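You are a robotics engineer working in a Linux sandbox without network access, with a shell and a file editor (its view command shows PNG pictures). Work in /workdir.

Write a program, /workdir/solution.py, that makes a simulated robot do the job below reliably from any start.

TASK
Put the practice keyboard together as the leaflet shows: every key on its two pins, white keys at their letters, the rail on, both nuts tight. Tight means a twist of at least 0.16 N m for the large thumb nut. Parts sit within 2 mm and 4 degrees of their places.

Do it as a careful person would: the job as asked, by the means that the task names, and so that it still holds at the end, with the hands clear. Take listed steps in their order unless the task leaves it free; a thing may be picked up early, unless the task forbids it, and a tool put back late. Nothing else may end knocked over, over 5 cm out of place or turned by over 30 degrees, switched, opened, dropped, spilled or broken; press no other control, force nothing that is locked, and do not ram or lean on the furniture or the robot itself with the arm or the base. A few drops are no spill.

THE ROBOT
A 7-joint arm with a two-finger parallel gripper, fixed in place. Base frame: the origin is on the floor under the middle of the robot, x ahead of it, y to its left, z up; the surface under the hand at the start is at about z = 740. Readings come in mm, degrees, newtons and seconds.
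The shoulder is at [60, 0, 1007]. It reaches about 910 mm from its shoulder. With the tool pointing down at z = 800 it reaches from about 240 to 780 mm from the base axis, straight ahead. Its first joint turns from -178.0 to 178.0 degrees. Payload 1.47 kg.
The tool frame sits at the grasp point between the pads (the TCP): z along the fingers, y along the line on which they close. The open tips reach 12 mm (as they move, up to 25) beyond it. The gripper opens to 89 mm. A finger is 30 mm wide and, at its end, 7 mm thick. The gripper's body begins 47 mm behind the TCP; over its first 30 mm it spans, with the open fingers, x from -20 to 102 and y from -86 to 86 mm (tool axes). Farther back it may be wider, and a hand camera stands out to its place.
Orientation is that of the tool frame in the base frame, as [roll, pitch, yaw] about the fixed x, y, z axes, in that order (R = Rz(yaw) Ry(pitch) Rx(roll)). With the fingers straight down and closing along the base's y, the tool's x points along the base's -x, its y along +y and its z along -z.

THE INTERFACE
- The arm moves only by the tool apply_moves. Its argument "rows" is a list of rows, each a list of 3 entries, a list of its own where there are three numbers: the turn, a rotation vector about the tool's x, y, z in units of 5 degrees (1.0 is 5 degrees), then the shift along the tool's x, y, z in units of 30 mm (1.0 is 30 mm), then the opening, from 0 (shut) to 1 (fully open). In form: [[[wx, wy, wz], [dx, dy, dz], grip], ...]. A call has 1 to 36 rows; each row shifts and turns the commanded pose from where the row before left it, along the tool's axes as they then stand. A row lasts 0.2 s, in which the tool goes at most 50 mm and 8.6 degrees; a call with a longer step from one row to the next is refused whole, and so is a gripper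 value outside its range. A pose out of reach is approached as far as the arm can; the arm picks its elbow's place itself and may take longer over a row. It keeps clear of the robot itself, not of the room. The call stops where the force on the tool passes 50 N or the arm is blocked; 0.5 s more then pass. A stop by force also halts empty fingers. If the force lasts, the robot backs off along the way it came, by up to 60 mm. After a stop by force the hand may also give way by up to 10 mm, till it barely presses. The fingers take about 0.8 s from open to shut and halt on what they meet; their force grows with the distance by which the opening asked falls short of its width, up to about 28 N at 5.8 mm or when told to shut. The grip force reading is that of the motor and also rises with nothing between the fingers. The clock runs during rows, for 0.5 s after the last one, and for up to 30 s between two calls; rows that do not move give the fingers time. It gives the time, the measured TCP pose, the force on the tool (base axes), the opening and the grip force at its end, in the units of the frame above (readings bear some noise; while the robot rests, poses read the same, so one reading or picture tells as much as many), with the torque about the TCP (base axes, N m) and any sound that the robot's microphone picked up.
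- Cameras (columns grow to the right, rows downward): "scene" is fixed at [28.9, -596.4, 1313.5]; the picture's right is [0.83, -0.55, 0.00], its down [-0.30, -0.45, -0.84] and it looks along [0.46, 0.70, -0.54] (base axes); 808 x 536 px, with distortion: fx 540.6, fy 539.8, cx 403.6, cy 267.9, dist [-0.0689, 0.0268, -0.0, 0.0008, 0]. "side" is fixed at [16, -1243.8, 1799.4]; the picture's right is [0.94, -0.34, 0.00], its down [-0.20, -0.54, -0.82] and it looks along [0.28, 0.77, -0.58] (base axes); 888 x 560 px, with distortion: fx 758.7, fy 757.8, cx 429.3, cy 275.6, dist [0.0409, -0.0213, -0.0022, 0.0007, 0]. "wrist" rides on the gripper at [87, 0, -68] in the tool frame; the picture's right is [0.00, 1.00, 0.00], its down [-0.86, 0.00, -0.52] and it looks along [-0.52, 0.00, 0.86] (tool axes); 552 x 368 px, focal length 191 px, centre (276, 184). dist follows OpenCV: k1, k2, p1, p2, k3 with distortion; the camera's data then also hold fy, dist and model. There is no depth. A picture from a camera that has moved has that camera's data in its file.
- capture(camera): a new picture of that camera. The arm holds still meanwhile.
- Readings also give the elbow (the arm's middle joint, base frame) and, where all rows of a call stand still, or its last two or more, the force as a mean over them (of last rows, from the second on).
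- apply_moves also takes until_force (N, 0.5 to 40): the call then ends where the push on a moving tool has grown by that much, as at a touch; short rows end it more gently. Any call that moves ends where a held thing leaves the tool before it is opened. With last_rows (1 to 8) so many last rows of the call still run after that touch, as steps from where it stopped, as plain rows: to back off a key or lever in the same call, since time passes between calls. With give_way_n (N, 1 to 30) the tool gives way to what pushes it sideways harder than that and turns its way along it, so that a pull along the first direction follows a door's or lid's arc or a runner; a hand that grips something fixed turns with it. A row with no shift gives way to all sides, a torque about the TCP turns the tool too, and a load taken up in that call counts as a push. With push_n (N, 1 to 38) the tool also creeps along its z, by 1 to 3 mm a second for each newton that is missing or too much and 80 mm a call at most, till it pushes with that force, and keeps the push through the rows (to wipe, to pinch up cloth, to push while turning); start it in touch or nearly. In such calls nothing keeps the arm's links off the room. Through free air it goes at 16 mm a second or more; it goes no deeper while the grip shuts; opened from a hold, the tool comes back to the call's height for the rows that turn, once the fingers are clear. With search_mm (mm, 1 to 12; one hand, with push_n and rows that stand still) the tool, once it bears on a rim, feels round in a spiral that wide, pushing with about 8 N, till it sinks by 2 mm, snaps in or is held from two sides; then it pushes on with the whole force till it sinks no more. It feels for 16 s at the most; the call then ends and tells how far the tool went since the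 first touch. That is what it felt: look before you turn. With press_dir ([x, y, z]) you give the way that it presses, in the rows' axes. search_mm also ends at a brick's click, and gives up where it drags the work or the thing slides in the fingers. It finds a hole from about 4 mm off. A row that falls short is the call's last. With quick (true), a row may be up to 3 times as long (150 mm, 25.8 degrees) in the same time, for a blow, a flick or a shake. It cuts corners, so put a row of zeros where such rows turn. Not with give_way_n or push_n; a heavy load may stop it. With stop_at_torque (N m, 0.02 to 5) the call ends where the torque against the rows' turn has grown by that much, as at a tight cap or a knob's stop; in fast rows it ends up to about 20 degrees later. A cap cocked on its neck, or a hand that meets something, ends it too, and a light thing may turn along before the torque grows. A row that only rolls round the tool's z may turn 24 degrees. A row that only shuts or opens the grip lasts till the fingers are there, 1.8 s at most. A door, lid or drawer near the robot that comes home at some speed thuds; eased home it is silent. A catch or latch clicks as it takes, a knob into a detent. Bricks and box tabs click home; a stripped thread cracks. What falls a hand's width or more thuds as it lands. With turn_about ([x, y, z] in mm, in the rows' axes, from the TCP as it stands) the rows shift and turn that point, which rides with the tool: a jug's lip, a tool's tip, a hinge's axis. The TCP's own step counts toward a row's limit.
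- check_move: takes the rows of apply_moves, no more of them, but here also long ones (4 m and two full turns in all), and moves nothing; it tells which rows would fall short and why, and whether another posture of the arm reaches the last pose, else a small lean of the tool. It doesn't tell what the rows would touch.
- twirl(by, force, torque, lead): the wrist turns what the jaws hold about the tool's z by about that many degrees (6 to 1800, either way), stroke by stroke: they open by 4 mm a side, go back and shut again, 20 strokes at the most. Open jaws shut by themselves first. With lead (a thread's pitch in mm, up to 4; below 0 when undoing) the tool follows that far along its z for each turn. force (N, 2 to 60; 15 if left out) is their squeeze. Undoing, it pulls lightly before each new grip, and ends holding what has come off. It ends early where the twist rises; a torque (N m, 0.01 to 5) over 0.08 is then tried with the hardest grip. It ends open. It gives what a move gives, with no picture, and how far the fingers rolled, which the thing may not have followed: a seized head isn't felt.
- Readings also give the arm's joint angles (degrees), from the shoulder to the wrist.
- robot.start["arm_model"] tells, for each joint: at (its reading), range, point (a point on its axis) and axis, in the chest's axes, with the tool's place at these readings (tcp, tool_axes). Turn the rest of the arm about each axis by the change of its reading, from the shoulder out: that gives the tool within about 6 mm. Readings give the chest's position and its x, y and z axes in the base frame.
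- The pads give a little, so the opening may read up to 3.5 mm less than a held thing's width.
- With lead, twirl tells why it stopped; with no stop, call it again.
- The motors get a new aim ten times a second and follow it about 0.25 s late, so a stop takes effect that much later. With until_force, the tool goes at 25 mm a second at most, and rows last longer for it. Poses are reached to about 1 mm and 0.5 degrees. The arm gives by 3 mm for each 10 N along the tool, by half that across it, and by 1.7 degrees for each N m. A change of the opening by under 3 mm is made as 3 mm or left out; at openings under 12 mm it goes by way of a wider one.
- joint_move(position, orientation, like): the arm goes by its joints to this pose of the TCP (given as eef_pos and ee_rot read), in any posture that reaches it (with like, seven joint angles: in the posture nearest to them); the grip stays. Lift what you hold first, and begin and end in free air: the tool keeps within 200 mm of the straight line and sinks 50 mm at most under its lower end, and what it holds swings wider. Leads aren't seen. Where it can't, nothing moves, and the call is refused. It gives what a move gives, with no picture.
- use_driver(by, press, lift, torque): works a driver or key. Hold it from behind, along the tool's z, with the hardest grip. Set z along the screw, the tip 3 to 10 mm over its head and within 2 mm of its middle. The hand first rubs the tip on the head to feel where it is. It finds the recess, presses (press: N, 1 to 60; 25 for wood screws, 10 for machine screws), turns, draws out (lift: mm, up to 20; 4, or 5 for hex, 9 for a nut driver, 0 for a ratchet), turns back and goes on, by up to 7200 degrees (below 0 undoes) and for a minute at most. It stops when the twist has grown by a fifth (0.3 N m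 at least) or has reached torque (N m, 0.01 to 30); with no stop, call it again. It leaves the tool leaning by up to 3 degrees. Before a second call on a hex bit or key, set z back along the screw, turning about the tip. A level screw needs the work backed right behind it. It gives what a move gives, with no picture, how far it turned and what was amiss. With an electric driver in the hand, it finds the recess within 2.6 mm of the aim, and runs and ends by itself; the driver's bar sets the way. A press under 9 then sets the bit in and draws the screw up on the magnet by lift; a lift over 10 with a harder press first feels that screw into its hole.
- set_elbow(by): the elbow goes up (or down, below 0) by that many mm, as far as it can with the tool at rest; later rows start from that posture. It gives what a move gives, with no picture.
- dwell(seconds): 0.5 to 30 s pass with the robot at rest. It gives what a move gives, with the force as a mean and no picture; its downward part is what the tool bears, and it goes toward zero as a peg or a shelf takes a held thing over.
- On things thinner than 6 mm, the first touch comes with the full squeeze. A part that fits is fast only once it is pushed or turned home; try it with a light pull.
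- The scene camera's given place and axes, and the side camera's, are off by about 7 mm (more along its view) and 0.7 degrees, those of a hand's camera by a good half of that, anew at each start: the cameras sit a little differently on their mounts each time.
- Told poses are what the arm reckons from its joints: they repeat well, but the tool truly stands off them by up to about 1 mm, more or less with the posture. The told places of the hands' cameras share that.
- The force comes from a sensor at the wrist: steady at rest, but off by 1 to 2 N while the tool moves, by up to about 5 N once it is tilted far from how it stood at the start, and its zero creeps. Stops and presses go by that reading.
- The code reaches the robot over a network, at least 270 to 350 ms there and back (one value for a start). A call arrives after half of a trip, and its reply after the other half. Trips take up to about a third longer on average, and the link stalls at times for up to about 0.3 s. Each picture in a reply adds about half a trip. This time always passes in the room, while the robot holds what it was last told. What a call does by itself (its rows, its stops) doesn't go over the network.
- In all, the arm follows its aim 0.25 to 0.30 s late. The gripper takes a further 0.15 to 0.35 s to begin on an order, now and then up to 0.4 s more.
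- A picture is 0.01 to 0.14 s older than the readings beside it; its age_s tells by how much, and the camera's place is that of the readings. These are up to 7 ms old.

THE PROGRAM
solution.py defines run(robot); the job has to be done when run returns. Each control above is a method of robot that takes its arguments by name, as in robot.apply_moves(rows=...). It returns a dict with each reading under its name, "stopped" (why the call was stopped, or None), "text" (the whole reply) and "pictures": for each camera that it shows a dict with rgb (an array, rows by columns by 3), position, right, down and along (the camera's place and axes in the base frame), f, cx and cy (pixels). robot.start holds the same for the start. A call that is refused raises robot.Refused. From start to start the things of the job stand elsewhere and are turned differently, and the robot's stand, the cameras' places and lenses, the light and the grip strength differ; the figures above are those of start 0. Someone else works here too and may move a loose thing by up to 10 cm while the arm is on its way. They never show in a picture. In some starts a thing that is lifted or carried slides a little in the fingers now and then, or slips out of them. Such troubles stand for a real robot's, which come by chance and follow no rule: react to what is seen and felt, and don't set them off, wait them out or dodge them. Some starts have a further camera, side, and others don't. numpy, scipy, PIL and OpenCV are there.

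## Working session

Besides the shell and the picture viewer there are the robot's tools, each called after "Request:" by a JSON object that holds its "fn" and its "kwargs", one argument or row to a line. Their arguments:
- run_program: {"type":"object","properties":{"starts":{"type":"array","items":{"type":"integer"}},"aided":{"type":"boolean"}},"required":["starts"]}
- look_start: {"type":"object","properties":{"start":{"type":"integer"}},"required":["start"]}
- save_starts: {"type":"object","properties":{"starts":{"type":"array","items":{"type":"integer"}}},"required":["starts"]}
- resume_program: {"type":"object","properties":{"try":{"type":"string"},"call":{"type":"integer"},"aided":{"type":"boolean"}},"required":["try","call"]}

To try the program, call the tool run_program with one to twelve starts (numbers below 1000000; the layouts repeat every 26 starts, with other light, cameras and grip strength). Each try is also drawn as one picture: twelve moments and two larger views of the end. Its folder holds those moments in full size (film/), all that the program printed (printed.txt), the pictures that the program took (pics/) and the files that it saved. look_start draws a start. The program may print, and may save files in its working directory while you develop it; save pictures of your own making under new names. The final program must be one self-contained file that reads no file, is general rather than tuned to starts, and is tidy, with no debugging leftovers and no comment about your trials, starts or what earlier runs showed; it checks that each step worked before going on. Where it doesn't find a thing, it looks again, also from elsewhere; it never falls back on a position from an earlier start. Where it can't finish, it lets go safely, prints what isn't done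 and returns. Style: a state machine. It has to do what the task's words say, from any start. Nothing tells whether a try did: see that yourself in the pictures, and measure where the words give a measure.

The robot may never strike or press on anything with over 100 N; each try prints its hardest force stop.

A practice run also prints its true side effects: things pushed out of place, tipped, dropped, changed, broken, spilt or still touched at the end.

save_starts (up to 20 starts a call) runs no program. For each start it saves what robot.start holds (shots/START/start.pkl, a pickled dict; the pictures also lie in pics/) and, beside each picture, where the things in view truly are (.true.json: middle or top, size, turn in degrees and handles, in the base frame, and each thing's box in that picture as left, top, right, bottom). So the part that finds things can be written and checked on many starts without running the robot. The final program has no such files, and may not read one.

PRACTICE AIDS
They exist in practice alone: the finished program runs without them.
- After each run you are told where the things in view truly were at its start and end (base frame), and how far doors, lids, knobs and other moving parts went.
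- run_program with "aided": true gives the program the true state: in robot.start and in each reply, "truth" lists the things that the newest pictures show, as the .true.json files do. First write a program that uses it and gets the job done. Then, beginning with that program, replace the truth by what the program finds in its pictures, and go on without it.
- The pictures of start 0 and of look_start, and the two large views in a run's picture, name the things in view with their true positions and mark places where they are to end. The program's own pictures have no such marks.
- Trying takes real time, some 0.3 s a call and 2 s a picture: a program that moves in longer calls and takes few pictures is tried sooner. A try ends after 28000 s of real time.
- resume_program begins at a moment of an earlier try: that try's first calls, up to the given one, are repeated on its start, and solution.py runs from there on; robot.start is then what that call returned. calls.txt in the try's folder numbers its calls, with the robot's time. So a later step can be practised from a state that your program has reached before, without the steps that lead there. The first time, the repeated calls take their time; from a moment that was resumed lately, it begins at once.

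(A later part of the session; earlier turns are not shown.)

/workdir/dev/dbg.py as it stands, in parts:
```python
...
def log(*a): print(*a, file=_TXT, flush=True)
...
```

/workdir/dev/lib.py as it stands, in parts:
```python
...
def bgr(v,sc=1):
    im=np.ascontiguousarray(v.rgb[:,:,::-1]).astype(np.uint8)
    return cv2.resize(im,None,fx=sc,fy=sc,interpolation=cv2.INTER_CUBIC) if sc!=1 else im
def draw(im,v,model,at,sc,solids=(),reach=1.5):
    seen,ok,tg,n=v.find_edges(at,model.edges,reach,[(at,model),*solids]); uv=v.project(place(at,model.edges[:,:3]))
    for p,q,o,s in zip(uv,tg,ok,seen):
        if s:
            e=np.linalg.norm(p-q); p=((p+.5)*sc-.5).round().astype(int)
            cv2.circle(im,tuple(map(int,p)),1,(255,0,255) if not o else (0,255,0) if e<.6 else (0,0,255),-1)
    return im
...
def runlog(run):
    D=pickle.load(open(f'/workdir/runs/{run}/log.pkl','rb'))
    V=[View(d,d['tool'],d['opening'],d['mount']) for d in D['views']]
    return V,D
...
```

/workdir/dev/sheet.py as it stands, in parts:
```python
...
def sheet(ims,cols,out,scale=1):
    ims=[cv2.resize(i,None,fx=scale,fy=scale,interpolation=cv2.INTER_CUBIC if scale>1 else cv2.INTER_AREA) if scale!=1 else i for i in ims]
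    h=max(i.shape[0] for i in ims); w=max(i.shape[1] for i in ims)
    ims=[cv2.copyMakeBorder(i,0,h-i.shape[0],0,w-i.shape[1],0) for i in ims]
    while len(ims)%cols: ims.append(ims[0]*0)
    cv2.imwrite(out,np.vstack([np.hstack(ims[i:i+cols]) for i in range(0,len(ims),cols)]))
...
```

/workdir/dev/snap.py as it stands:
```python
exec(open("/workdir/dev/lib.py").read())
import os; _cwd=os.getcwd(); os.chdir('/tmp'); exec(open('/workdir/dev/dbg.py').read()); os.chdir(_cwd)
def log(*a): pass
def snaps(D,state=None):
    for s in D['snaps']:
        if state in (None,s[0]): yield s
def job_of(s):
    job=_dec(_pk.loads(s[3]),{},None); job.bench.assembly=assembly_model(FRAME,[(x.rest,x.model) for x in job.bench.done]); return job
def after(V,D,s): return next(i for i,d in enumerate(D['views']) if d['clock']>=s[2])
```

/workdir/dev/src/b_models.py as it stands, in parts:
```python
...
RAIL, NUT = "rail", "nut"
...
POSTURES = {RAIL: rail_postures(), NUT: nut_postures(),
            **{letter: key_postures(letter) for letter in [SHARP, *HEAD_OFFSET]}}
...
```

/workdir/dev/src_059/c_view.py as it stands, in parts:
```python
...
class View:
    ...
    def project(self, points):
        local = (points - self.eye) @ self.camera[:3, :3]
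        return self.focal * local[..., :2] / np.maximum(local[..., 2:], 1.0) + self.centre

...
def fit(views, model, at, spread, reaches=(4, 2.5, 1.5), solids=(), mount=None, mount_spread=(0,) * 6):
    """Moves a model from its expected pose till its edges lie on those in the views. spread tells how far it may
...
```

Request:
{"fn": "run_program", "kwargs": {
  "starts": [54,55,57,59,63,66,70,72,73,75,100,76],
  "aided": true
}}

```text
start 54: the program ran to its end; ended at 358 s after 155 calls; force stops 0; side effects: none; picture: runs/061_start54/film.png
truly, at the start (base frame, mm): key frame middle [359.0, 449.0, 779.0], turned -48.0 degrees; white c key middle [532.0, 263.0, 753.0], turned -50.0 degrees; black key middle [193.0, 585.0, 755.0], turned -45.0 degrees; white d key middle [6.0, 748.0, 753.0], turned -53.0 degrees; black key middle [650.0, 112.0, 755.0], turned -35.0 degrees; white e key middle [90.0, 626.0, 753.0], turned -45.0 degrees; white f key middle [617.0, 191.0, 753.0], turned -42.0 degrees; black key middle [449.0, 329.0, 755.0], turned -45.0 degrees; white g key middle [196.0, 533.0, 753.0], turned -47.0 degrees; black key middle [588.0, 222.0, 755.0], turned -46.0 degrees; white a key middle [460.0, 279.0, 753.0], turned -47.0 degrees; black key middle [30.0, 658.0, 755.0], turned -43.0 degrees; white b key middle [147.0, 597.0, 753.0], turned -42.0 degrees; key stop rail middle [277.0, 765.0, 747.0], turned -36.0 degrees; large thumb nut middle [611.0, 465.0, 746.0], turned -39.0 degrees; large thumb nut middle [677.0, 364.0, 746.0], turned -56.0 degrees
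truly, at the end (base frame, mm): key frame middle [353.0, 448.0, 779.0], turned -48.0 degrees; white c key middle [532.0, 263.0, 753.0], turned -50.0 degrees; black key middle [193.0, 585.0, 755.0], turned -45.0 degrees; white d key middle [6.0, 748.0, 753.0], turned -53.0 degrees; black key middle [650.0, 112.0, 755.0], turned -35.0 degrees; white e key middle [90.0, 626.0, 753.0], turned -45.0 degrees; white f key middle [617.0, 191.0, 753.0], turned -42.0 degrees; black key middle [449.0, 329.0, 755.0], turned -45.0 degrees; white g key middle [196.0, 533.0, 753.0], turned -47.0 degrees; black key middle [588.0, 222.0, 755.0], turned -46.0 degrees; white a key middle [460.0, 279.0, 753.0], turned -47.0 degrees; black key middle [30.0, 658.0, 755.0], turned -43.0 degrees; white b key middle [147.0, 597.0, 753.0], turned -42.0 degrees; key stop rail middle [277.0, 765.0, 747.0], turned -36.0 degrees; large thumb nut middle [432.0, 481.0, 758.0], turned 53.0 degrees; large thumb nut middle [393.0, 516.0, 758.0], turned 18.0 degrees

start 55: the program ran to its end; ended at 171 s after 80 calls; force stops 0; side effects: none; picture: runs/061_start55/film.png
truly, at the start (base frame, mm): key frame middle [320.0, 344.0, 779.0], turned -41.0 degrees; white c key middle [504.0, 173.0, 753.0], turned -48.0 degrees; black key middle [161.0, 473.0, 755.0], turned -49.0 degrees; white d key middle [72.0, 747.0, 753.0], turned -45.0 degrees; black key middle [718.0, 105.0, 755.0], turned -61.0 degrees; white e key middle [103.0, 566.0, 753.0], turned -47.0 degrees; white f key middle [579.0, 78.0, 753.0], turned -43.0 degrees; black key middle [420.0, 232.0, 755.0], turned -48.0 degrees; white g key middle [197.0, 436.0, 753.0], turned -48.0 degrees; black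 key middle [587.0, 176.0, 755.0], turned -45.0 degrees; white a key middle [459.0, 206.0, 753.0], turned -44.0 degrees; black key middle [114.0, 677.0, 755.0], turned -58.0 degrees; white b key middle [123.0, 509.0, 753.0], turned -49.0 degrees; key stop rail middle [319.0, 755.0, 747.0], turned -155.0 degrees; large thumb nut middle [576.0, 332.0, 746.0], turned 65.0 degrees; large thumb nut middle [700.0, 287.0, 746.0], turned -39.0 degrees
truly, at the end (base frame, mm): key frame middle [320.0, 344.0, 779.0], turned -41.0 degrees; white c key middle [504.0, 173.0, 753.0], turned -48.0 degrees; black key middle [161.0, 473.0, 755.0], turned -49.0 degrees; white d key middle [72.0, 747.0, 753.0], turned -45.0 degrees; black key middle [718.0, 105.0, 755.0], turned -61.0 degrees; white e key middle [103.0, 566.0, 753.0], turned -47.0 degrees; white f key middle [579.0, 78.0, 753.0], turned -43.0 degrees; black key middle [420.0, 232.0, 755.0], turned -48.0 degrees; white g key middle [197.0, 436.0, 753.0], turned -48.0 degrees; black key middle [587.0, 176.0, 755.0], turned -45.0 degrees; white a key middle [459.0, 206.0, 753.0], turned -44.0 degrees; black key middle [114.0, 677.0, 755.0], turned -58.0 degrees; white b key middle [123.0, 509.0, 753.0], turned -49.0 degrees; key stop rail middle [319.0, 755.0, 747.0], turned -155.0 degrees; large thumb nut middle [352.0, 417.0, 758.0], turned 71.0 degrees; large thumb nut middle [389.0, 384.0, 758.0], turned -19.0 degrees

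start 57: the program ran to its end; ended at 444 s after 184 calls; force stops 0; side effects: none; picture: runs/061_start57/film.png
truly, at the start (base frame, mm): key frame middle [452.0, 343.0, 779.0], turned -40.0 degrees; white c key middle [601.0, 103.0, 753.0], turned -42.0 degrees; black key middle [272.0, 455.0, 755.0], turned -44.0 degrees; white d key middle [86.0, 624.0, 753.0], turned -62.0 degrees; black key middle [807.0, 49.0, 755.0], turned 112.0 degrees; white e key middle [215.0, 551.0, 753.0], turned -46.0 degrees; white f key middle [674.0, 41.0, 753.0], turned -47.0 degrees; black key middle [604.0, 250.0, 755.0], turned -48.0 degrees; white g key middle [317.0, 449.0, 753.0], turned -45.0 degrees; black key middle [679.0, 122.0, 755.0], turned -43.0 degrees; white a key middle [590.0, 165.0, 753.0], turned -43.0 degrees; black key middle [134.0, 544.0, 755.0], turned -48.0 degrees; white b key middle [221.0, 497.0, 753.0], turned -46.0 degrees; key stop rail middle [367.0, 632.0, 747.0], turned -47.0 degrees; large thumb nut middle [740.0, 335.0, 746.0], turned -38.0 degrees; large thumb nut middle [767.0, 370.0, 746.0], turned 125.0 degrees
truly, at the end (base frame, mm): key frame middle [452.0, 343.0, 779.0], turned -40.0 degrees; white c key middle [601.0, 103.0, 753.0], turned -42.0 degrees; black key middle [272.0, 455.0, 755.0], turned -44.0 degrees; white d key middle [86.0, 624.0, 753.0], turned -62.0 degrees; black key middle [807.0, 49.0, 755.0], turned 112.0 degrees; white e key middle [215.0, 551.0, 753.0], turned -46.0 degrees; white f key middle [674.0, 41.0, 753.0], turned -47.0 degrees; black key middle [604.0, 250.0, 755.0], turned -48.0 degrees; white g key middle [317.0, 449.0, 753.0], turned -45.0 degrees; black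 key middle [679.0, 122.0, 755.0], turned -44.0 degrees; white a key middle [590.0, 165.0, 753.0], turned -43.0 degrees; black key middle [134.0, 544.0, 755.0], turned -48.0 degrees; white b key middle [221.0, 497.0, 753.0], turned -46.0 degrees; key stop rail middle [367.0, 632.0, 747.0], turned -47.0 degrees; large thumb nut middle [483.0, 417.0, 758.0], turned -108.0 degrees; large thumb nut middle [521.0, 385.0, 758.0], turned 141.0 degrees

start 59: the program ran to its end; ended at 723 s after 331 calls; force stops 0; side effects: none; picture: runs/061_start59/film.png
truly, at the start (base frame, mm): key frame middle [284.0, 397.0, 779.0], turned -42.0 degrees; white c key middle [506.0, 233.0, 753.0], turned -51.0 degrees; black key middle [76.0, 497.0, 755.0], turned -44.0 degrees; white d key middle [-8.0, 759.0, 753.0], turned -74.0 degrees; black key middle [686.0, 153.0, 755.0], turned -45.0 degrees; white e key middle [55.0, 600.0, 753.0], turned -41.0 degrees; white f key middle [521.0, 114.0, 753.0], turned -40.0 degrees; black key middle [403.0, 303.0, 755.0], turned -38.0 degrees; white g key middle [151.0, 505.0, 753.0], turned -41.0 degrees; black key middle [524.0, 184.0, 755.0], turned -45.0 degrees; white a key middle [460.0, 277.0, 753.0], turned -45.0 degrees; black key middle [47.0, 660.0, 755.0], turned -45.0 degrees; white b key middle [95.0, 573.0, 753.0], turned -46.0 degrees; key stop rail middle [319.0, 661.0, 747.0], turned -35.0 degrees; large thumb nut middle [523.0, 471.0, 746.0], turned -43.0 degrees; large thumb nut middle [617.0, 420.0, 746.0], turned 13.0 degrees
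truly, at the end (base frame, mm): key frame middle [284.0, 397.0, 779.0], turned -42.0 degrees; white c key middle [506.0, 233.0, 753.0], turned -51.0 degrees; black key middle [76.0, 497.0, 755.0], turned -44.0 degrees; white d key middle [-8.0, 759.0, 753.0], turned -74.0 degrees; black key middle [686.0, 153.0, 755.0], turned -45.0 degrees; white e key middle [55.0, 600.0, 753.0], turned -41.0 degrees; white f key middle [521.0, 114.0, 753.0], turned -40.0 degrees; black key middle [403.0, 303.0, 755.0], turned -38.0 degrees; white g key middle [151.0, 505.0, 753.0], turned -41.0 degrees; black key middle [524.0, 184.0, 755.0], turned -45.0 degrees; white a key middle [460.0, 277.0, 753.0], turned -45.0 degrees; black key middle [47.0, 660.0, 755.0], turned -45.0 degrees; white b key middle [95.0, 573.0, 753.0], turned -46.0 degrees; key stop rail middle [319.0, 661.0, 747.0], turned -35.0 degrees; large thumb nut middle [317.0, 470.0, 758.0], turned -20.0 degrees; large thumb nut middle [632.0, 393.0, 746.0], turned 53.0 degrees
Not done: nut

start 63: the program ran to its end; ended at 303 s after 134 calls; force stops 0; side effects: none; picture: runs/061_start63/film.png
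truly, at the start (base frame, mm): key frame middle [411.0, 383.0, 779.0], turned -47.0 degrees; white c key middle [582.0, 148.0, 753.0], turned -45.0 degrees; black key middle [292.0, 534.0, 755.0], turned -44.0 degrees; white d key middle [83.0, 761.0, 753.0], turned -23.0 degrees; black key middle [691.0, 17.0, 755.0], turned -50.0 degrees; white e key middle [157.0, 557.0, 753.0], turned -42.0 degrees; white f key middle [684.0, 119.0, 753.0], turned -49.0 degrees; black key middle [537.0, 272.0, 755.0], turned -43.0 degrees; white g key middle [283.0, 458.0, 753.0], turned -45.0 degrees; black key middle [630.0, 148.0, 755.0], turned -45.0 degrees; white a key middle [545.0, 170.0, 753.0], turned -45.0 degrees; black key middle [118.0, 600.0, 755.0], turned -54.0 degrees; white b key middle [200.0, 516.0, 753.0], turned -51.0 degrees; key stop rail middle [369.0, 677.0, 747.0], turned 125.0 degrees; large thumb nut middle [655.0, 311.0, 746.0], turned -56.0 degrees; large thumb nut middle [724.0, 264.0, 746.0], turned -22.0 degrees
truly, at the end (base frame, mm): key frame middle [411.0, 383.0, 779.0], turned -47.0 degrees; white c key middle [582.0, 148.0, 753.0], turned -45.0 degrees; black key middle [292.0, 534.0, 755.0], turned -44.0 degrees; white d key middle [83.0, 761.0, 753.0], turned -23.0 degrees; black key middle [696.0, 9.0, 755.0], turned -45.0 degrees; white e key middle [157.0, 557.0, 753.0], turned -42.0 degrees; white f key middle [684.0, 119.0, 753.0], turned -49.0 degrees; black key middle [537.0, 272.0, 755.0], turned -43.0 degrees; white g key middle [283.0, 458.0, 753.0], turned -45.0 degrees; black key middle [630.0, 148.0, 755.0], turned -45.0 degrees; white a key middle [545.0, 170.0, 753.0], turned -45.0 degrees; black key middle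 [118.0, 600.0, 755.0], turned -54.0 degrees; white b key middle [200.0, 516.0, 753.0], turned -51.0 degrees; key stop rail middle [369.0, 677.0, 747.0], turned 125.0 degrees; large thumb nut middle [449.0, 453.0, 758.0], turned -33.0 degrees; large thumb nut middle [483.0, 417.0, 758.0], turned -24.0 degrees

start 66: the program ran to its end; ended at 369 s after 167 calls; force stops 0; side effects: none; picture: runs/061_start66/film.png
truly, at the start (base frame, mm): key frame middle [457.0, -80.0, 779.0], turned -86.0 degrees; white c key middle [420.0, -353.0, 753.0], turned -92.0 degrees; black key middle [427.0, 129.0, 755.0], turned -90.0 degrees; white d key middle [508.0, 341.0, 753.0], turned -86.0 degrees; black key middle [422.0, -590.0, 755.0], turned -116.0 degrees; white e key middle [431.0, 234.0, 753.0], turned -86.0 degrees; white f key middle [469.0, -457.0, 753.0], turned -81.0 degrees; black key middle [509.0, -246.0, 755.0], turned -99.0 degrees; white g key middle [440.0, 88.0, 753.0], turned -93.0 degrees; black key middle [515.0, -398.0, 755.0], turned -89.0 degrees; white a key middle [428.0, -308.0, 753.0], turned -90.0 degrees; black key middle [416.0, 286.0, 755.0], turned -93.0 degrees; white b key middle [425.0, 184.0, 753.0], turned -90.0 degrees; key stop rail middle [650.0, 161.0, 747.0], turned -88.0 degrees; large thumb nut middle [692.0, -278.0, 746.0], turned -42.0 degrees; large thumb nut middle [608.0, -326.0, 746.0], turned -67.0 degrees
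truly, at the end (base frame, mm): key frame middle [457.0, -80.0, 779.0], turned -86.0 degrees; white c key middle [420.0, -353.0, 753.0], turned -92.0 degrees; black key middle [427.0, 129.0, 755.0], turned -90.0 degrees; white d key middle [508.0, 341.0, 753.0], turned -86.0 degrees; black key middle [422.0, -590.0, 755.0], turned -116.0 degrees; white e key middle [431.0, 234.0, 753.0], turned -86.0 degrees; white f key middle [469.0, -457.0, 753.0], turned -81.0 degrees; black key middle [509.0, -246.0, 755.0], turned -99.0 degrees; white g key middle [440.0, 88.0, 753.0], turned -93.0 degrees; black key middle [515.0, -398.0, 755.0], turned -89.0 degrees; white a key middle [428.0, -308.0, 753.0], turned -90.0 degrees; black key middle [416.0, 286.0, 755.0], turned -93.0 degrees; white b key middle [425.0, 184.0, 753.0], turned -90.0 degrees; key stop rail middle [650.0, 161.0, 747.0], turned -88.0 degrees; large thumb nut middle [532.0, -50.0, 758.0], turned -20.0 degrees; large thumb nut middle [535.0, -100.0, 758.0], turned -19.0 degrees

start 70: the program ran to its end; ended at 172 s after 80 calls; force stops 0; side effects: none; picture: runs/061_start70/film.png
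truly, at the start (base frame, mm): key frame middle [417.0, -25.0, 779.0], turned -92.0 degrees; white c key middle [481.0, -293.0, 753.0], turned -89.0 degrees; black key middle [443.0, 166.0, 755.0], turned -91.0 degrees; white d key middle [438.0, 394.0, 753.0], turned -80.0 degrees; black key middle [550.0, -452.0, 755.0], turned -92.0 degrees; white e key middle [425.0, 292.0, 753.0], turned -88.0 degrees; white f key middle [411.0, -393.0, 753.0], turned -90.0 degrees; black key middle [524.0, -172.0, 755.0], turned -92.0 degrees; white g key middle [412.0, 124.0, 753.0], turned -93.0 degrees; black key middle [423.0, -334.0, 755.0], turned -88.0 degrees; white a key middle [403.0, -238.0, 753.0], turned -93.0 degrees; black key middle [450.0, 333.0, 755.0], turned -90.0 degrees; white b key middle [407.0, 217.0, 753.0], turned -88.0 degrees; key stop rail middle [662.0, 200.0, 747.0], turned -89.0 degrees; large thumb nut middle [624.0, -218.0, 746.0], turned 143.0 degrees; large thumb nut middle [653.0, -332.0, 746.0], turned 75.0 degrees
truly, at the end (base frame, mm): key frame middle [417.0, -25.0, 779.0], turned -92.0 degrees; white c key middle [481.0, -293.0, 753.0], turned -89.0 degrees; black key middle [443.0, 166.0, 755.0], turned -91.0 degrees; white d key middle [438.0, 394.0, 753.0], turned -80.0 degrees; black key middle [550.0, -452.0, 755.0], turned -92.0 degrees; white e key middle [425.0, 292.0, 753.0], turned -88.0 degrees; white f key middle [411.0, -393.0, 753.0], turned -90.0 degrees; black key middle [524.0, -172.0, 755.0], turned -92.0 degrees; white g key middle [412.0, 124.0, 753.0], turned -93.0 degrees; black key middle [423.0, -334.0, 755.0], turned -88.0 degrees; white a key middle [403.0, -238.0, 753.0], turned -93.0 degrees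; black key middle [450.0, 333.0, 755.0], turned -90.0 degrees; white b key middle [407.0, 217.0, 753.0], turned -88.0 degrees; key stop rail middle [662.0, 200.0, 747.0], turned -89.0 degrees; large thumb nut middle [493.0, -2.0, 758.0], turned 157.0 degrees; large thumb nut middle [492.0, -52.0, 758.0], turned 115.0 degrees

start 72: the program ran to its end; ended at 192 s after 91 calls; force stops 0; side effects: none; picture: runs/061_start72/film.png
truly, at the start (base frame, mm): key frame middle [442.0, 272.0, 779.0], turned -44.0 degrees; white c key middle [602.0, 44.0, 753.0], turned -50.0 degrees; black key middle [306.0, 416.0, 755.0], turned -46.0 degrees; white d key middle [130.0, 684.0, 753.0], turned 147.0 degrees; black key middle [734.0, -64.0, 755.0], turned -48.0 degrees; white e key middle [185.0, 512.0, 753.0], turned -49.0 degrees; white f key middle [693.0, -8.0, 753.0], turned -51.0 degrees; black key middle [556.0, 191.0, 755.0], turned -45.0 degrees; white g key middle [329.0, 377.0, 753.0], turned -47.0 degrees; black key middle [666.0, 42.0, 755.0], turned -45.0 degrees; white a key middle [565.0, 88.0, 753.0], turned -42.0 degrees; black key middle [240.0, 675.0, 755.0], turned -34.0 degrees; white b key middle [242.0, 451.0, 753.0], turned -54.0 degrees; key stop rail middle [432.0, 658.0, 747.0], turned -160.0 degrees; large thumb nut middle [715.0, 186.0, 746.0], turned -157.0 degrees; large thumb nut middle [680.0, 259.0, 746.0], turned -114.0 degrees
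truly, at the end (base frame, mm): key frame middle [442.0, 272.0, 779.0], turned -44.0 degrees; white c key middle [602.0, 44.0, 753.0], turned -50.0 degrees; black key middle [306.0, 416.0, 755.0], turned -46.0 degrees; white d key middle [130.0, 684.0, 753.0], turned 147.0 degrees; black key middle [734.0, -64.0, 755.0], turned -48.0 degrees; white e key middle [185.0, 512.0, 753.0], turned -49.0 degrees; white f key middle [693.0, -8.0, 753.0], turned -51.0 degrees; black key middle [556.0, 191.0, 755.0], turned -45.0 degrees; white g key middle [329.0, 377.0, 753.0], turned -47.0 degrees; black key middle [666.0, 42.0, 755.0], turned -45.0 degrees; white a key middle [565.0, 88.0, 753.0], turned -42.0 degrees; black key middle [240.0, 675.0, 755.0], turned -34.0 degrees; white b key middle [242.0, 451.0, 753.0], turned -54.0 degrees; key stop rail middle [432.0, 658.0, 747.0], turned -160.0 degrees; large thumb nut middle [513.0, 309.0, 758.0], turned -70.0 degrees; large thumb nut middle [478.0, 344.0, 758.0], turned -65.0 degrees

start 73: the program ran to its end; ended at 198 s after 95 calls; force stops 0; side effects: none; picture: runs/061_start73/film.png
truly, at the start (base frame, mm): key frame middle [470.0, 128.0, 779.0], turned -93.0 degrees; white c key middle [475.0, -130.0, 753.0], turned -90.0 degrees; black key middle [410.0, 327.0, 755.0], turned -91.0 degrees; white d key middle [440.0, 550.0, 753.0], turned -103.0 degrees; black key middle [456.0, -338.0, 755.0], turned -72.0 degrees; white e key middle [398.0, 424.0, 753.0], turned -90.0 degrees; white f key middle [405.0, -235.0, 753.0], turned -94.0 degrees; black key middle [429.0, -24.0, 755.0], turned -90.0 degrees; white g key middle [427.0, 281.0, 753.0], turned -86.0 degrees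; black key middle [515.0, -174.0, 755.0], turned -92.0 degrees; white a key middle [409.0, -90.0, 753.0], turned -91.0 degrees; black key middle [412.0, 464.0, 755.0], turned -88.0 degrees; white b key middle [419.0, 375.0, 753.0], turned -86.0 degrees; key stop rail middle [614.0, 433.0, 747.0], turned -92.0 degrees; large thumb nut middle [672.0, -81.0, 746.0], turned -116.0 degrees; large thumb nut middle [660.0, -142.0, 746.0], turned -169.0 degrees
truly, at the end (base frame, mm): key frame middle [470.0, 128.0, 779.0], turned -93.0 degrees; white c key middle [475.0, -130.0, 753.0], turned -90.0 degrees; black key middle [410.0, 327.0, 755.0], turned -91.0 degrees; white d key middle [440.0, 550.0, 753.0], turned -103.0 degrees; black key middle [456.0, -338.0, 755.0], turned -72.0 degrees; white e key middle [398.0, 424.0, 753.0], turned -90.0 degrees; white f key middle [405.0, -235.0, 753.0], turned -94.0 degrees; black key middle [429.0, -24.0, 755.0], turned -90.0 degrees; white g key middle [427.0, 281.0, 753.0], turned -86.0 degrees; black key middle [515.0, -174.0, 755.0], turned -92.0 degrees; white a key middle [409.0, -90.0, 753.0], turned -91.0 degrees; black key middle [412.0, 464.0, 755.0], turned -88.0 degrees; white b key middle [419.0, 375.0, 753.0], turned -86.0 degrees; key stop rail middle [614.0, 433.0, 747.0], turned -92.0 degrees; large thumb nut middle [545.0, 100.0, 758.0], turned -119.0 degrees; large thumb nut middle [547.0, 150.0, 758.0], turned -159.0 degrees

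start 75: the program ran to its end; ended at 199 s after 93 calls; force stops 0; side effects: none; picture: runs/061_start75/film.png
truly, at the start (base frame, mm): key frame middle [404.0, 339.0, 779.0], turned -46.0 degrees; white c key middle [572.0, 168.0, 753.0], turned -41.0 degrees; black key middle [232.0, 484.0, 755.0], turned -43.0 degrees; white d key middle [99.0, 727.0, 753.0], turned 107.0 degrees; black key middle [812.0, 144.0, 755.0], turned -43.0 degrees; white e key middle [179.0, 580.0, 753.0], turned -39.0 degrees; white f key middle [666.0, 115.0, 753.0], turned -45.0 degrees; black key middle [463.0, 195.0, 755.0], turned -43.0 degrees; white g key middle [272.0, 437.0, 753.0], turned -39.0 degrees; black key middle [621.0, 136.0, 755.0], turned -40.0 degrees; white a key middle [528.0, 200.0, 753.0], turned -46.0 degrees; black key middle [117.0, 606.0, 755.0], turned -44.0 degrees; white b key middle [194.0, 513.0, 753.0], turned -44.0 degrees; key stop rail middle [347.0, 688.0, 747.0], turned -33.0 degrees; large thumb nut middle [639.0, 331.0, 746.0], turned -74.0 degrees; large thumb nut middle [755.0, 272.0, 746.0], turned -79.0 degrees
truly, at the end (base frame, mm): key frame middle [404.0, 339.0, 779.0], turned -46.0 degrees; white c key middle [572.0, 168.0, 753.0], turned -41.0 degrees; black key middle [232.0, 484.0, 755.0], turned -43.0 degrees; white d key middle [99.0, 727.0, 753.0], turned 107.0 degrees; black key middle [812.0, 144.0, 755.0], turned -43.0 degrees; white e key middle [179.0, 580.0, 753.0], turned -39.0 degrees; white f key middle [601.0, 57.0, 753.0], turned -44.0 degrees; black key middle [463.0, 195.0, 755.0], turned -43.0 degrees; white g key middle [272.0, 437.0, 753.0], turned -39.0 degrees; black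 key middle [621.0, 136.0, 755.0], turned -40.0 degrees; white a key middle [528.0, 200.0, 753.0], turned -46.0 degrees; black key middle [117.0, 606.0, 755.0], turned -44.0 degrees; white b key middle [194.0, 513.0, 753.0], turned -44.0 degrees; key stop rail middle [347.0, 688.0, 747.0], turned -33.0 degrees; large thumb nut middle [440.0, 409.0, 758.0], turned -82.0 degrees; large thumb nut middle [475.0, 373.0, 758.0], turned -17.0 degrees

start 100: the program ran to its end; ended at 330 s after 148 calls; force stops 0; side effects: none; picture: runs/061_start100/film.png
truly, at the start (base frame, mm): key frame middle [405.0, 344.0, 779.0], turned -45.0 degrees; white c key middle [540.0, 125.0, 753.0], turned -48.0 degrees; black key middle [243.0, 458.0, 755.0], turned -43.0 degrees; white d key middle [77.0, 683.0, 753.0], turned -61.0 degrees; black key middle [702.0, -18.0, 755.0], turned -14.0 degrees; white e key middle [132.0, 546.0, 753.0], turned -44.0 degrees; white f key middle [633.0, 80.0, 753.0], turned -47.0 degrees; black key middle [500.0, 250.0, 755.0], turned -43.0 degrees; white g key middle [245.0, 390.0, 753.0], turned -44.0 degrees; black key middle [598.0, 105.0, 755.0], turned -47.0 degrees; white a key middle [510.0, 194.0, 753.0], turned -45.0 degrees; black key middle [79.0, 557.0, 755.0], turned -48.0 degrees; white b key middle [195.0, 500.0, 753.0], turned -46.0 degrees; key stop rail middle [305.0, 646.0, 747.0], turned -49.0 degrees; large thumb nut middle [691.0, 337.0, 746.0], turned 4.0 degrees; large thumb nut middle [723.0, 293.0, 746.0], turned -69.0 degrees
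truly, at the end (base frame, mm): key frame middle [405.0, 344.0, 779.0], turned -45.0 degrees; white c key middle [540.0, 125.0, 753.0], turned -48.0 degrees; black key middle [243.0, 458.0, 755.0], turned -43.0 degrees; white d key middle [77.0, 683.0, 753.0], turned -61.0 degrees; black key middle [702.0, -18.0, 755.0], turned -14.0 degrees; white e key middle [132.0, 546.0, 753.0], turned -44.0 degrees; white f key middle [633.0, 80.0, 753.0], turned -47.0 degrees; black key middle [500.0, 250.0, 755.0], turned -43.0 degrees; white g key middle [245.0, 390.0, 753.0], turned -44.0 degrees; black key middle [598.0, 105.0, 755.0], turned -47.0 degrees; white a key middle [510.0, 194.0, 753.0], turned -45.0 degrees; black key middle [79.0, 557.0, 755.0], turned -48.0 degrees; white b key middle [195.0, 500.0, 753.0], turned -46.0 degrees; key stop rail middle [305.0, 646.0, 747.0], turned -49.0 degrees; large thumb nut middle [442.0, 416.0, 758.0], turned 100.0 degrees; large thumb nut middle [476.0, 380.0, 758.0], turned 113.0 degrees

start 76: the program ran to its end; ended at 520 s after 250 calls; force stops 0; side effects: none; picture: runs/061_start76/film.png
truly, at the start (base frame, mm): key frame middle [360.0, 387.0, 779.0], turned -53.0 degrees; white c key middle [514.0, 176.0, 753.0], turned -38.0 degrees; black key middle [193.0, 514.0, 755.0], turned -45.0 degrees; white d key middle [83.0, 755.0, 753.0], turned -33.0 degrees; black key middle [668.0, 35.0, 755.0], turned -52.0 degrees; white e key middle [102.0, 562.0, 753.0], turned -44.0 degrees; white f key middle [597.0, 110.0, 753.0], turned -45.0 degrees; black key middle [414.0, 221.0, 755.0], turned -44.0 degrees; white g key middle [197.0, 466.0, 753.0], turned -46.0 degrees; black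 key middle [547.0, 135.0, 755.0], turned -44.0 degrees; white a key middle [476.0, 218.0, 753.0], turned -45.0 degrees; black key middle [65.0, 588.0, 755.0], turned -49.0 degrees; white b key middle [136.0, 508.0, 753.0], turned -46.0 degrees; key stop rail middle [277.0, 710.0, 747.0], turned -44.0 degrees; large thumb nut middle [569.0, 456.0, 746.0], turned -95.0 degrees; large thumb nut middle [650.0, 306.0, 746.0], turned -67.0 degrees
truly, at the end (base frame, mm): key frame middle [360.0, 387.0, 779.0], turned -53.0 degrees; white c key middle [514.0, 176.0, 753.0], turned -38.0 degrees; black key middle [193.0, 514.0, 755.0], turned -45.0 degrees; white d key middle [83.0, 755.0, 753.0], turned -33.0 degrees; black key middle [668.0, 35.0, 755.0], turned -52.0 degrees; white e key middle [102.0, 562.0, 753.0], turned -44.0 degrees; white f key middle [597.0, 110.0, 753.0], turned -45.0 degrees; black key middle [414.0, 221.0, 755.0], turned -44.0 degrees; white g key middle [197.0, 466.0, 753.0], turned -46.0 degrees; black key middle [547.0, 135.0, 755.0], turned -44.0 degrees; white a key middle [476.0, 218.0, 753.0], turned -45.0 degrees; black key middle [65.0, 588.0, 755.0], turned -49.0 degrees; white b key middle [136.0, 508.0, 753.0], turned -46.0 degrees; key stop rail middle [277.0, 710.0, 747.0], turned -44.0 degrees; large thumb nut middle [689.0, -17.0, 746.0], turned -128.0 degrees; large thumb nut middle [406.0, 453.0, 758.0], turned -73.0 degrees
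Not done: nut
```

```bash
cd /workdir/dev; cat > /tmp/sh.sh <<'E'
grep -vE "^  frame|^  rest|^  over|^  insert|CHOOSE|ALIGN|PUT_ON|track|down True|brought|hand|APPROACH|PICK|SET_DOWN|CALIB|FIND_FR|  cal|<apply_moves: (it touched|the push)" /workdir/runs/$1/log.txt | awk '/^   [A-Za-z]+[~^]*\[/{s=""; n=split($0,a,/[0-9] /); while (match($0,/nut[~^]*\[[^]]*\][0-9.]+/)) {s=s" "substr($0,RSTART,RLENGTH); $0=substr($0,RSTART+RLENGTH)}; print "  ="s; next} {print}' | cut -c1-125 | awk '/\[pic/{printf "%s",$0; next} {print}' | sed 's/  */ /g; s/\] \[pic /,/g'
E
chmod +x /tmp/sh.sh; /tmp/sh.sh 061_start54 | head -70; echo =====;  /tmp/sh.sh 061_start76 | tail -n +12 | head -75
```

```text
 [pic 0,1,2,3,4,5]#12 28s SURVEY nut
 [pic 6,7,8,9,10] = nut[197, -156, -42]3.3 nut[178, -276, -42]3.3
 grasp nut False 2 0 [ 7.11 -1.91 -30.62 1.31 9.94 -14.96] [ 197.46 -156.14 -42.12]
 [pic 11] confirm 0:100/100/39 1:45/29/-5 2:38/50/-4 2:94/75/14 [-0.69 -0.69 0. ] 39
 [pic 12] grip 24.9 27.7 [ 0. -0.6 0.7]
 DROP [ 196.62 -156.24 76.4 ] 2
#38 85s LOOK_AROUND nut
 [pic 13] = nut[212, -136, -42]3.3 nut[177, -276, -42]3.3
 grasp nut False 2 0 [ 6.38 -3.68 -30.62 2.62 9.77 -29.92] [ 177.5 -275.84 -42.12]
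 [pic 14] confirm 0:100/100/38 1:76/71/26 2:60/75/4 2:85/75/14 [0.35 0.62 0. ] 38
 [pic 15] grip 24.9 28.3 [-0.1 -0.5 0.4]
 <apply_moves: stopped in row 17: the force on the tool changed by as much as was asked; the commanded pose now lies on th
 set [ 20. -490. 0.] [ 0.17 -0.12 0.1 0. -0. -0.12] 0.09997799227051019 [ 0. -0.1 0.8] 24.9
 grasp nut False 0.0 0 [ 0. 0. -28.4 0. -0. 30. ] [ 20. -490. 0.]
 [pic 16] confirm 0:100/100/37 1:59/57/9 2:88/60/13 2:50/83/0 [-0.02 -0.04 0. ] 37
 [pic 17] grip 23.2 27.8 [-0.4 0. 0.3]
 GOT
 grasp nut False 3 0 [ 1.7 -1.7 -32. 7.85 18.96 -44.53] [ 212.48 -136.07 -42.12]
 [pic 18] confirm 0:100/100/38 1:98/96/50 2:55/88/2 2:95/88/18 [-0.42 1.31 0. ] 51
 grasp nut False 0.5 1 [ -0. 13.83 -26.93 49.02 49.02 -79.99] [ 213.05 -134.81 -42.12]
 [pic 19] confirm 1:86/85/36 [-0.03 -0.7 -0. ] 43
 [pic 20] grip 23.2 28.0 [-1.4 -1.1 0.6]
 DROP [ 212.13 -135.22 78.4 ] 0.5
#81 171s LOOK_AROUND nut
 [pic 21] = nut[220, -122, -42]3.3
#85 178s SURVEY nut
 [pic 22,23,24,25,26] = nut[220, -122, -42]3.3
#100 213s SURVEY nut
 [pic 27,28,29,30,31] = nut[220, -122, -42]3.3 nut[-108, 399, -42]2.5
 grasp nut False 2 0 [ -3.68 -6.38 -30.62 10.47 6.04 -119.64] [-108.23 399.07 -42.12]
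 [pic 32] confirm 0:20/19/-18 1:14/12/-32 2:0/0/-0 2:0/0/-0 [0. 0. 0.] 0
#118 266s LOOK_AROUND nut
 [pic 33] = nut[220, -122, -42]3.3
#122 274s DRAG nut
 <apply_moves: stopped in row 24: the force on the tool changed by as much as was asked; the commanded pose now lies on th
 touch [ 227.64 -128.86 18.48 153.32 -58.69 40.8 ] [-0.9 -0.7 1.1]
 dragged [ 199.24 -137.75 16.28 153.42 -58.8 40.92] [-1.3 0. 2.6]
#126 291s LOOK_AROUND nut
 [pic 34] = nut[206, -131, -42]3.3
 grasp nut False 3 0 [ 1.7 -1.7 -32. 7.85 18.96 -44.53] [ 205.93 -130.88 -42.12]
 [pic 35] confirm 0:100/100/38 1:73/71/24 2:60/88/4 2:100/100/20 [-0.11 -0.43 0. ] 38
 [pic 36] grip 24.4 28.6 [-0.7 -0.5 0.6]
 <apply_moves: stopped in row 17: the force on the tool changed by as much as was asked; the commanded pose now lies on th
 set [ 20. -490. 0.] [-0.52 -0.43 -0.7 -0. 0.14 -0.18] -0.6963768238583725 [-0.6 -0.8 0.8] 23.2
 grasp nut False 0.0 0 [ 0. 0. -28.4 0. -0. 30. ] [ 20. -490. 0.]
 [pic 37] confirm 0:100/100/37 1:53/50/3 2:76/60/9 2:53/80/1 [-0.92 -0.41 0. ] 37
 [pic 38] grip 24.9 28.0 [-0.3 -0.2 0.7]
 GOT
#154 354s RETREAT 
=====
 [pic 15] = nut[181, -235, -37]3.3 nut~~[209, -69, 73]3.2
 grasp nut False 0.0 0 [ -0. 0. -28.4 0. 0. -30. ] [ 181.01 -235.41 -36.74]
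 [pic 16] confirm 0:100/100/37 1:57/54/7 2:59/80/3 2:82/100/11 [-0.43 -0.42 0. ] 37
 [pic 17] grip 24.1 27.8 [0. 0. 0.2]
 GOT
 grasp nut False 0.5 2 [ 0. 0. -41.4 0. 0. 0. ] [209. -69.37 72.96]
 [pic 18] confirm 2:32/100/-10 0:100/100/38 1:64/57/14 2:69/100/6 [-0.71 0.25 0. ] 38
 grasp nut False 0.0 0 [ 0. 0. -28.4 0. -0. 120. ] [208.55 -69.98 72.96]
 [pic 19] confirm 0:95/95/34 1:56/59/6 2:95/100/18 2:75/100/10 [ 0.22 0.07 -0. ] 36
 [pic 20] grip 24.8 27.8 [ 0.2 -0.1 0.4]
 DROP [208.06 -69.36 78.1 ] 0.0
#75 159s LOOK_AROUND nut
 [pic 21] = nut[196, -44, -37]3.3
 grasp nut False 0.0 0 [ 0. 0. -28.4 0. 0. 0. ] [195.9 -43.77 -36.74]
 [pic 22] confirm 0:82/80/24 1:94/89/44 2:43/100/-4 2:29/100/-12 [ 0.38 -0.24 -0. ] 47
 grasp nut False 1 1 [ 0. 0. -28.4 0. 0. 0. ] [196.07 -44.19 -36.74]
 [pic 23] confirm 1:92/100/42 0:82/75/24 2:39/100/-6 2:32/100/-10 [ 0.1 -0.1 0. ] 46
 [pic 24] grip 24.4 28.3 [0. 0.2 0.2]
 <apply_moves: stopped in row 17: the force on the tool changed by as much as was asked; the commanded pose now lies on th
 set [ 20. -520. 0.] [ 0.17 -0.88 -0.3 -0.1 -0.3 -0.04] -0.30274588092845534 [0. 0. 0.3] 24.1
 grasp nut False 0.5 1 [-11.98 6.92 -26.93 16.48 61.49 -26.89] [ 20. -520. 0.]
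 [pic 25] confirm 1:61/54/11 [-1.29 -0.98 -0. ] 31
#99 209s LOOK_AROUND nut
 [pic 26] = nut[21, -521, -37]3.3
 grasp nut False 0.0 0 [ 0. 0. -28.4 0. 0. 0. ] [ 21.29 -520.96 -36.74]
 [pic 27] confirm 0:71/60/16 1:96/100/46 2:36/100/-8 2:25/100/-14 [-0.24 0.13 -0. ] 48
 grasp nut False 0.5 1 [ -6.92 11.98 -26.93 32.86 56.91 -53.61] [ 21.18 -520.71 -36.74]
 [pic 28] confirm 1:76/71/27 [-1.49 -1.45 -0. ] 39
#110 232s LOOK_AROUND nut
 [pic 29] = nut[21, -521, -37]3.3
 grasp nut False 0.0 0 [ 0. 0. -28.4 0. 0. 0. ] [ 20.84 -521.32 -36.74]
 [pic 30] confirm 0:82/80/24 1:98/100/48 2:38/100/-4 2:62/75/4 [-0.38 0.69 -0. ] 49
 grasp nut False 0.5 1 [ -6.92 11.98 -26.93 32.86 56.91 -53.61] [ 20.95 -520.54 -36.74]
 [pic 31] confirm 1:67/68/17 [-1.45 -1.56 -0. ] 34
#121 254s LOOK_AROUND nut
 [pic 32] = nut[21, -522, -37]3.3
 grasp nut False 0.0 0 [ 0. 0. -28.4 0. 0. 0. ] [ 21.13 -521.52 -36.74]
 [pic 33] confirm 0:71/65/16 1:96/100/46 2:44/100/-2 2:69/100/6 [-0.53 0.36 -0. ] 48
 grasp nut False 0.5 1 [ -6.92 11.98 -26.93 32.86 56.91 -53.61] [ 20.92 -520.91 -36.74]
 [pic 34] confirm 1:61/71/11 [-1.11 -1.03 0. ] 31
#132 277s LOOK_AROUND nut
 [pic 35] = nut[22, -521, -37]3.3
 grasp nut False 0.0 0 [ 0. 0. -28.4 0. 0. 0. ] [ 21.54 -520.83 -36.74]
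 [pic 36] confirm 0:68/60/14 1:96/100/46 2:36/100/-8 2:69/100/6 [-0.69 0.43 0. ] 48
 grasp nut False 0.5 1 [ -6.92 11.98 -26.93 32.86 56.91 -53.61] [ 21.25 -520.08 -36.74]
 [pic 37] confirm 1:61/67/11 [-0.94 -2.13 0. ] 31
#143 300s LOOK_AROUND nut
 [pic 38] = nut[21, -521, -37]3.3
 grasp nut False 0.0 0 [ 0. 0. -28.4 0. 0. 0. ] [ 21.25 -520.89 -36.74]
 [pic 39] confirm 0:68/60/14 1:98/100/48 2:31/100/-6 2:50/100/0 [-0.58 0.03 -0. ] 49
 grasp nut False 0.5 1 [ -6.92 11.98 -26.93 32.86 56.91 -53.61] [ 20.8 -520.51 -36.74]
 [pic 40] confirm 1:70/70/20 [-1.21 -1.44 -0. ] 35
#154 322s LOOK_AROUND nut
 [pic 41] = nut[21, -521, -37]3.3
 grasp nut False 0.0 0 [ 0. 0. -28.4 0. 0. 0. ] [ 21.3 -521.03 -36.74]
 [pic 42] confirm 0:71/65/16 1:96/100/46 2:32/100/-10 2:32/100/-10 [-0.67 0.11 -0. ] 48
 grasp nut False 0.5 1 [ -6.92 11.98 -26.93 32.86 56.91 -53.61] [ 20.82 -520.53 -36.74]
 [pic 43] confirm 1:62/67/12 [-1.28 -1.35 0. ] 31
#165 345s LOOK_AROUND nut
 [pic 44] = nut[21, -521, -37]3.3
 grasp nut False 0.0 0 [ 0. 0. -28.4 0. 0. 0. ] [ 21.28 -521.46 -36.74]
 [pic 45] confirm 0:71/60/16 1:98/100/48 2:32/100/-10 2:32/100/-10 [-1.03 0.6 -0. ] 49
 grasp nut False 0.5 1 [ -6.92 11.98 -26.93 32.86 56.91 -53.61] [ 20.82 -520.37 -36.74]
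 [pic 46] confirm 1:66/67/16 [-1.24 -1.94 -0. ] 33
#176 368s LOOK_AROUND nut
 [pic 47] = nut[21, -521, -37]3.3
 grasp nut False 0.0 0 [ 0. 0. -28.4 0. 0. 0. ] [ 21.43 -520.56 -36.74]
 [pic 48] confirm 0:79/80/22 1:96/100/46 2:29/100/-12 2:29/100/-12 [-0.47 -0.36 0. ] 48
 grasp nut False 0.5 1 [ -6.92 11.98 -26.93 32.86 56.91 -53.61] [ 20.84 -520.56 -36.74]
 [pic 49] confirm 1:59/64/9 [-1.13 -1.56 0. ] 30
#187 391s LOOK_AROUND nut
 [pic 50] = nut[22, -521, -37]3.3
 grasp nut False 0.0 0 [ 0. 0. -28.4 0. 0. 0. ] [ 21.59 -520.85 -36.74]
 [pic 51] confirm 0:68/60/14 1:94/100/44 2:36/100/-8 2:39/100/-6 [-0.8 0.2 -0. ] 47
 grasp nut False 0.5 1 [ -6.92 11.98 -26.93 32.86 56.91 -53.61] [ 21.07 -520.21 -36.74]
```

```bash
cd /workdir/dev; /tmp/sh.sh 061_start59 | tail -n +3 | head -50; cat > q4.py <<'E'
exec(open('/workdir/dev/snap.py').read())
V,D=runlog('061_start54')
for i,d in enumerate(D['views']):
    for t in d['truth'] or []:
        if t['name']=='key frame': print(i,t['centre'][:2],end='; ')
print()
V,D=runlog('061_start76'); ims=[]
for s in snaps(D,'APPROACH'):
    i=after(V,D,s)
    if i in (25,27,28,31):
        job=job_of(s); p=job.grasp.part; v=V[i]; m=POSTURES[NUT][1].model
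        f=fit([v],m,p.at,p.play,(8,5,3,1.5)); c=(v.project(p.at[:3,3]+6*Z)*8).astype(int)
        im=draw(bgr(v,8),v,m,f.at,8)[c[1]-170:c[1]+170,c[0]-200:c[0]+200]; ims.append(np.ascontiguousarray(im)); print(i,f.match,(v.eye-p.at[:3,3]).round(), [t['centre'] for t in D['views'][i]['truth'] if 'nut' in t['name']], p.at[:3,3], f.at[:3,3])
sheet(ims,4,'/workdir/v/a.png')
E
python q4.py
```

```text
 grasp nut False 0.0 0 [ -0. 0. -28.4 0. 0. -75. ] [ 213.1 -128.58 -48.13]
 [pic 11] confirm 0:71/81/16 1:39/46/-11 2:75/75/10 2:95/88/18 [-0.41 -0.13 0. ] 27
#31 76s LOOK_AROUND nut
 [pic 12] = nut[238, -233, -48]3.3 nut~~[213, -129, 79]3.2
 grasp nut False 0.0 0 [ -0. 0. -28.4 0. 0. -30. ] [ 237.97 -232.64 -48.13]
 [pic 13] confirm 0:81/70/23 1:51/43/1 2:60/75/4 2:88/60/13 [-0.76 -0.1 0. ] 30
 [pic 14] grip 23.2 27.6 [0.2 0. 0.2]
 DROP [ 237.34 -232.21 43.3 ] 0.0
#45 102s LOOK_AROUND nut
 [pic 15] = nut~~[213, -129, 79]3.2 nut~~[227, -261, 21]3.1
 grasp nut False 0.5 2 [ 0. 0. -41.4 0. 0. 0. ] [ 213.33 -128.54 79.35]
 [pic 16] confirm 2:38/75/-4 0:97/95/36 1:64/57/14 2:81/100/10 [ 1.37 0.14 -0. ] 37
 grasp nut False 0.0 0 [ 0. 0. -28.4 0. -0. 105. ] [ 213.44 -127.17 79.35]
 [pic 17] confirm 0:71/81/16 1:40/48/-10 2:95/88/18 2:85/100/14 [-0.47 0.56 0. ] 27
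#56 126s LOOK_AROUND nut
 [pic 18] = nut~~[226, -259, 45]3.3 nut~~[213, -129, 81]3.3
 grasp nut False 0.5 2 [ 0. 0. -41.4 0. 0. 0. ] [ 213.32 -128.72 81.38]
 [pic 19] confirm 2:31/100/-6 0:100/100/38 1:66/57/16 2:69/75/6 [ 0.71 0.16 -0. ] 38
 grasp nut False 0.0 0 [ 0. 0. -28.4 0. -0. 105. ] [ 213.27 -128. 81.38]
 [pic 20] confirm 0:74/86/18 1:39/46/-11 2:100/100/20 2:85/100/14 [-0.36 0.5 -0. ] 28
#67 151s LOOK_AROUND nut
 [pic 21] = nut~~[214, -129, 80]3.3 nut~~[226, -259, 71]3.2
 grasp nut False 0.5 2 [ 0. 0. -41.4 0. 0. 0. ] [ 213.51 -128.56 80.29]
 [pic 22] confirm 2:19/50/-10 0:89/80/30 1:64/57/14 2:81/75/10 [0.63 0.06 0. ] 34
 grasp nut False 0.0 0 [ 0. 0. -28.4 0. -0. 105. ] [ 213.55 -127.92 80.29]
 [pic 23] confirm 0:78/85/21 1:43/54/-7 2:100/100/20 2:90/100/16 [-0.05 0.53 -0. ] 29
#78 175s LOOK_AROUND nut
 [pic 24] = nut~~[213, -129, 81]3.3 nut~~[226, -259, 64]3.2
 grasp nut False 0.5 2 [ 0. 0. -41.4 0. 0. 0. ] [ 213.41 -128.58 81.47]
 [pic 25] confirm 2:38/75/-4 0:92/90/32 1:64/57/14 2:69/75/6 [ 0.58 0.38 -0. ] 35
 grasp nut False 0.0 0 [ 0. 0. -28.4 0. -0. 105. ] [ 213.12 -127.94 81.47]
 [pic 26] confirm 0:74/81/18 1:48/44/-2 2:90/75/16 2:80/75/12 [ 0.22 0.16 -0. ] 28
#89 201s LOOK_AROUND nut
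 [pic 27] = nut~~[213, -129, 81]3.2 nut~~[226, -258, 50]3.2
 grasp nut False 0.5 2 [ 0. 0. -41.4 0. 0. 0. ] [ 213.15 -128.66 80.66]
 [pic 28] confirm 2:81/100/10 0:89/85/30 1:66/57/16 2:44/75/-2 [ 0.68 -0.29 -0. ] 34
 grasp nut False 0.0 0 [ 0. 0. -28.4 0. -0. 105. ] [ 213.54 -128.04 80.66]
 [pic 29] confirm 0:71/81/16 1:42/52/-8 2:100/100/20 2:85/100/14 [-0.84 2.24 -0.81] 20
 grasp nut False 0.5 2 [ 0. 0. -41.4 0. 0. 0. ] [ 211.2 -128.51 79.85]
 [pic 30] confirm 2:69/75/6 0:86/80/27 1:63/57/13 2:44/75/-2 [ 0.86 -2.14 -0. ] 32
 grasp nut False 0.0 0 [ 0. 0. -28.4 0. -0. 105. ] [ 213.45 -128.04 79.85]
 [pic 31] confirm 0:71/81/16 1:40/44/-10 2:100/100/20 2:85/100/14 [ 0.41 2.18 -0.52] 20
 grasp nut False 0.5 2 [ 0. 0. -41.4 0. 0. 0. ] [ 211.38 -127.25 79.33]
 [pic 32] confirm 2:75/75/8 0:97/95/35 1:63/57/13 2:44/50/-2 [-0.78 -2.3 -0. ] 36
 grasp nut False 0.0 0 [ 0. 0. -28.4 0. -0. 105. ] [ 213.49 -128.44 79.33]
 [pic 33] confirm 0:74/86/18 1:44/48/-6 2:100/100/20 2:85/100/14 [ 1.1 1.08 -0. ] 28
#116 263s LOOK_AROUND nut
 [pic 34] = nut~~[226, -258, 41]3.2 nut~~[213, -129, 65]3.2
 grasp nut False 0.5 2 [ 0. 0. -41.4 0. 0. 0. ] [ 213.13 -128.65 64.89]
 [pic 35] confirm 2:31/100/-6 0:100/100/38 1:64/57/14 2:81/100/10 [0.66 0.1 0. ] 38
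0 [359.0, 449.0]; 1 [359.0, 449.0]; 2 [359.0, 449.0]; 3 [359.0, 449.0]; 4 [359.0, 449.0]; 5 [359.0, 449.0]; 6 [359.0, 449.0]; 7 [359.0, 449.0]; 8 [359.0, 449.0]; 9 [359.0, 449.0]; 10 [359.0, 449.0]; 11 [359.0, 449.0]; 12 [359.0, 449.0]; 21 [353.0, 448.0]; 22 [353.0, 448.0]; 23 [353.0, 448.0]; 24 [353.0, 448.0]; 25 [353.0, 448.0]; 26 [353.0, 448.0]; 27 [353.0, 448.0]; 28 [353.0, 448.0]; 29 [353.0, 448.0]; 30 [353.0, 448.0]; 31 [353.0, 448.0]; 32 [353.0, 448.0]; 33 [353.0, 448.0]; 34 [353.0, 448.0]; 35 [353.0, 448.0]; 36 [353.0, 448.0]; 37 [353.0, 448.0]; 38 [353.0, 448.0]; 
25 0.6078431372549019 [-13. -28. 208.] [[689.0, -17.0, 746.0], [406.0, 453.0, 758.0]] [688.2  -16.82 740.  ] [687.75 -18.37 740.  ]
27 0.96 [ 90.   2. 165.] [[689.0, -17.0, 746.0], [406.0, 453.0, 758.0]] [689.58 -16.68 740.  ] [689.59 -16.72 740.  ]
```

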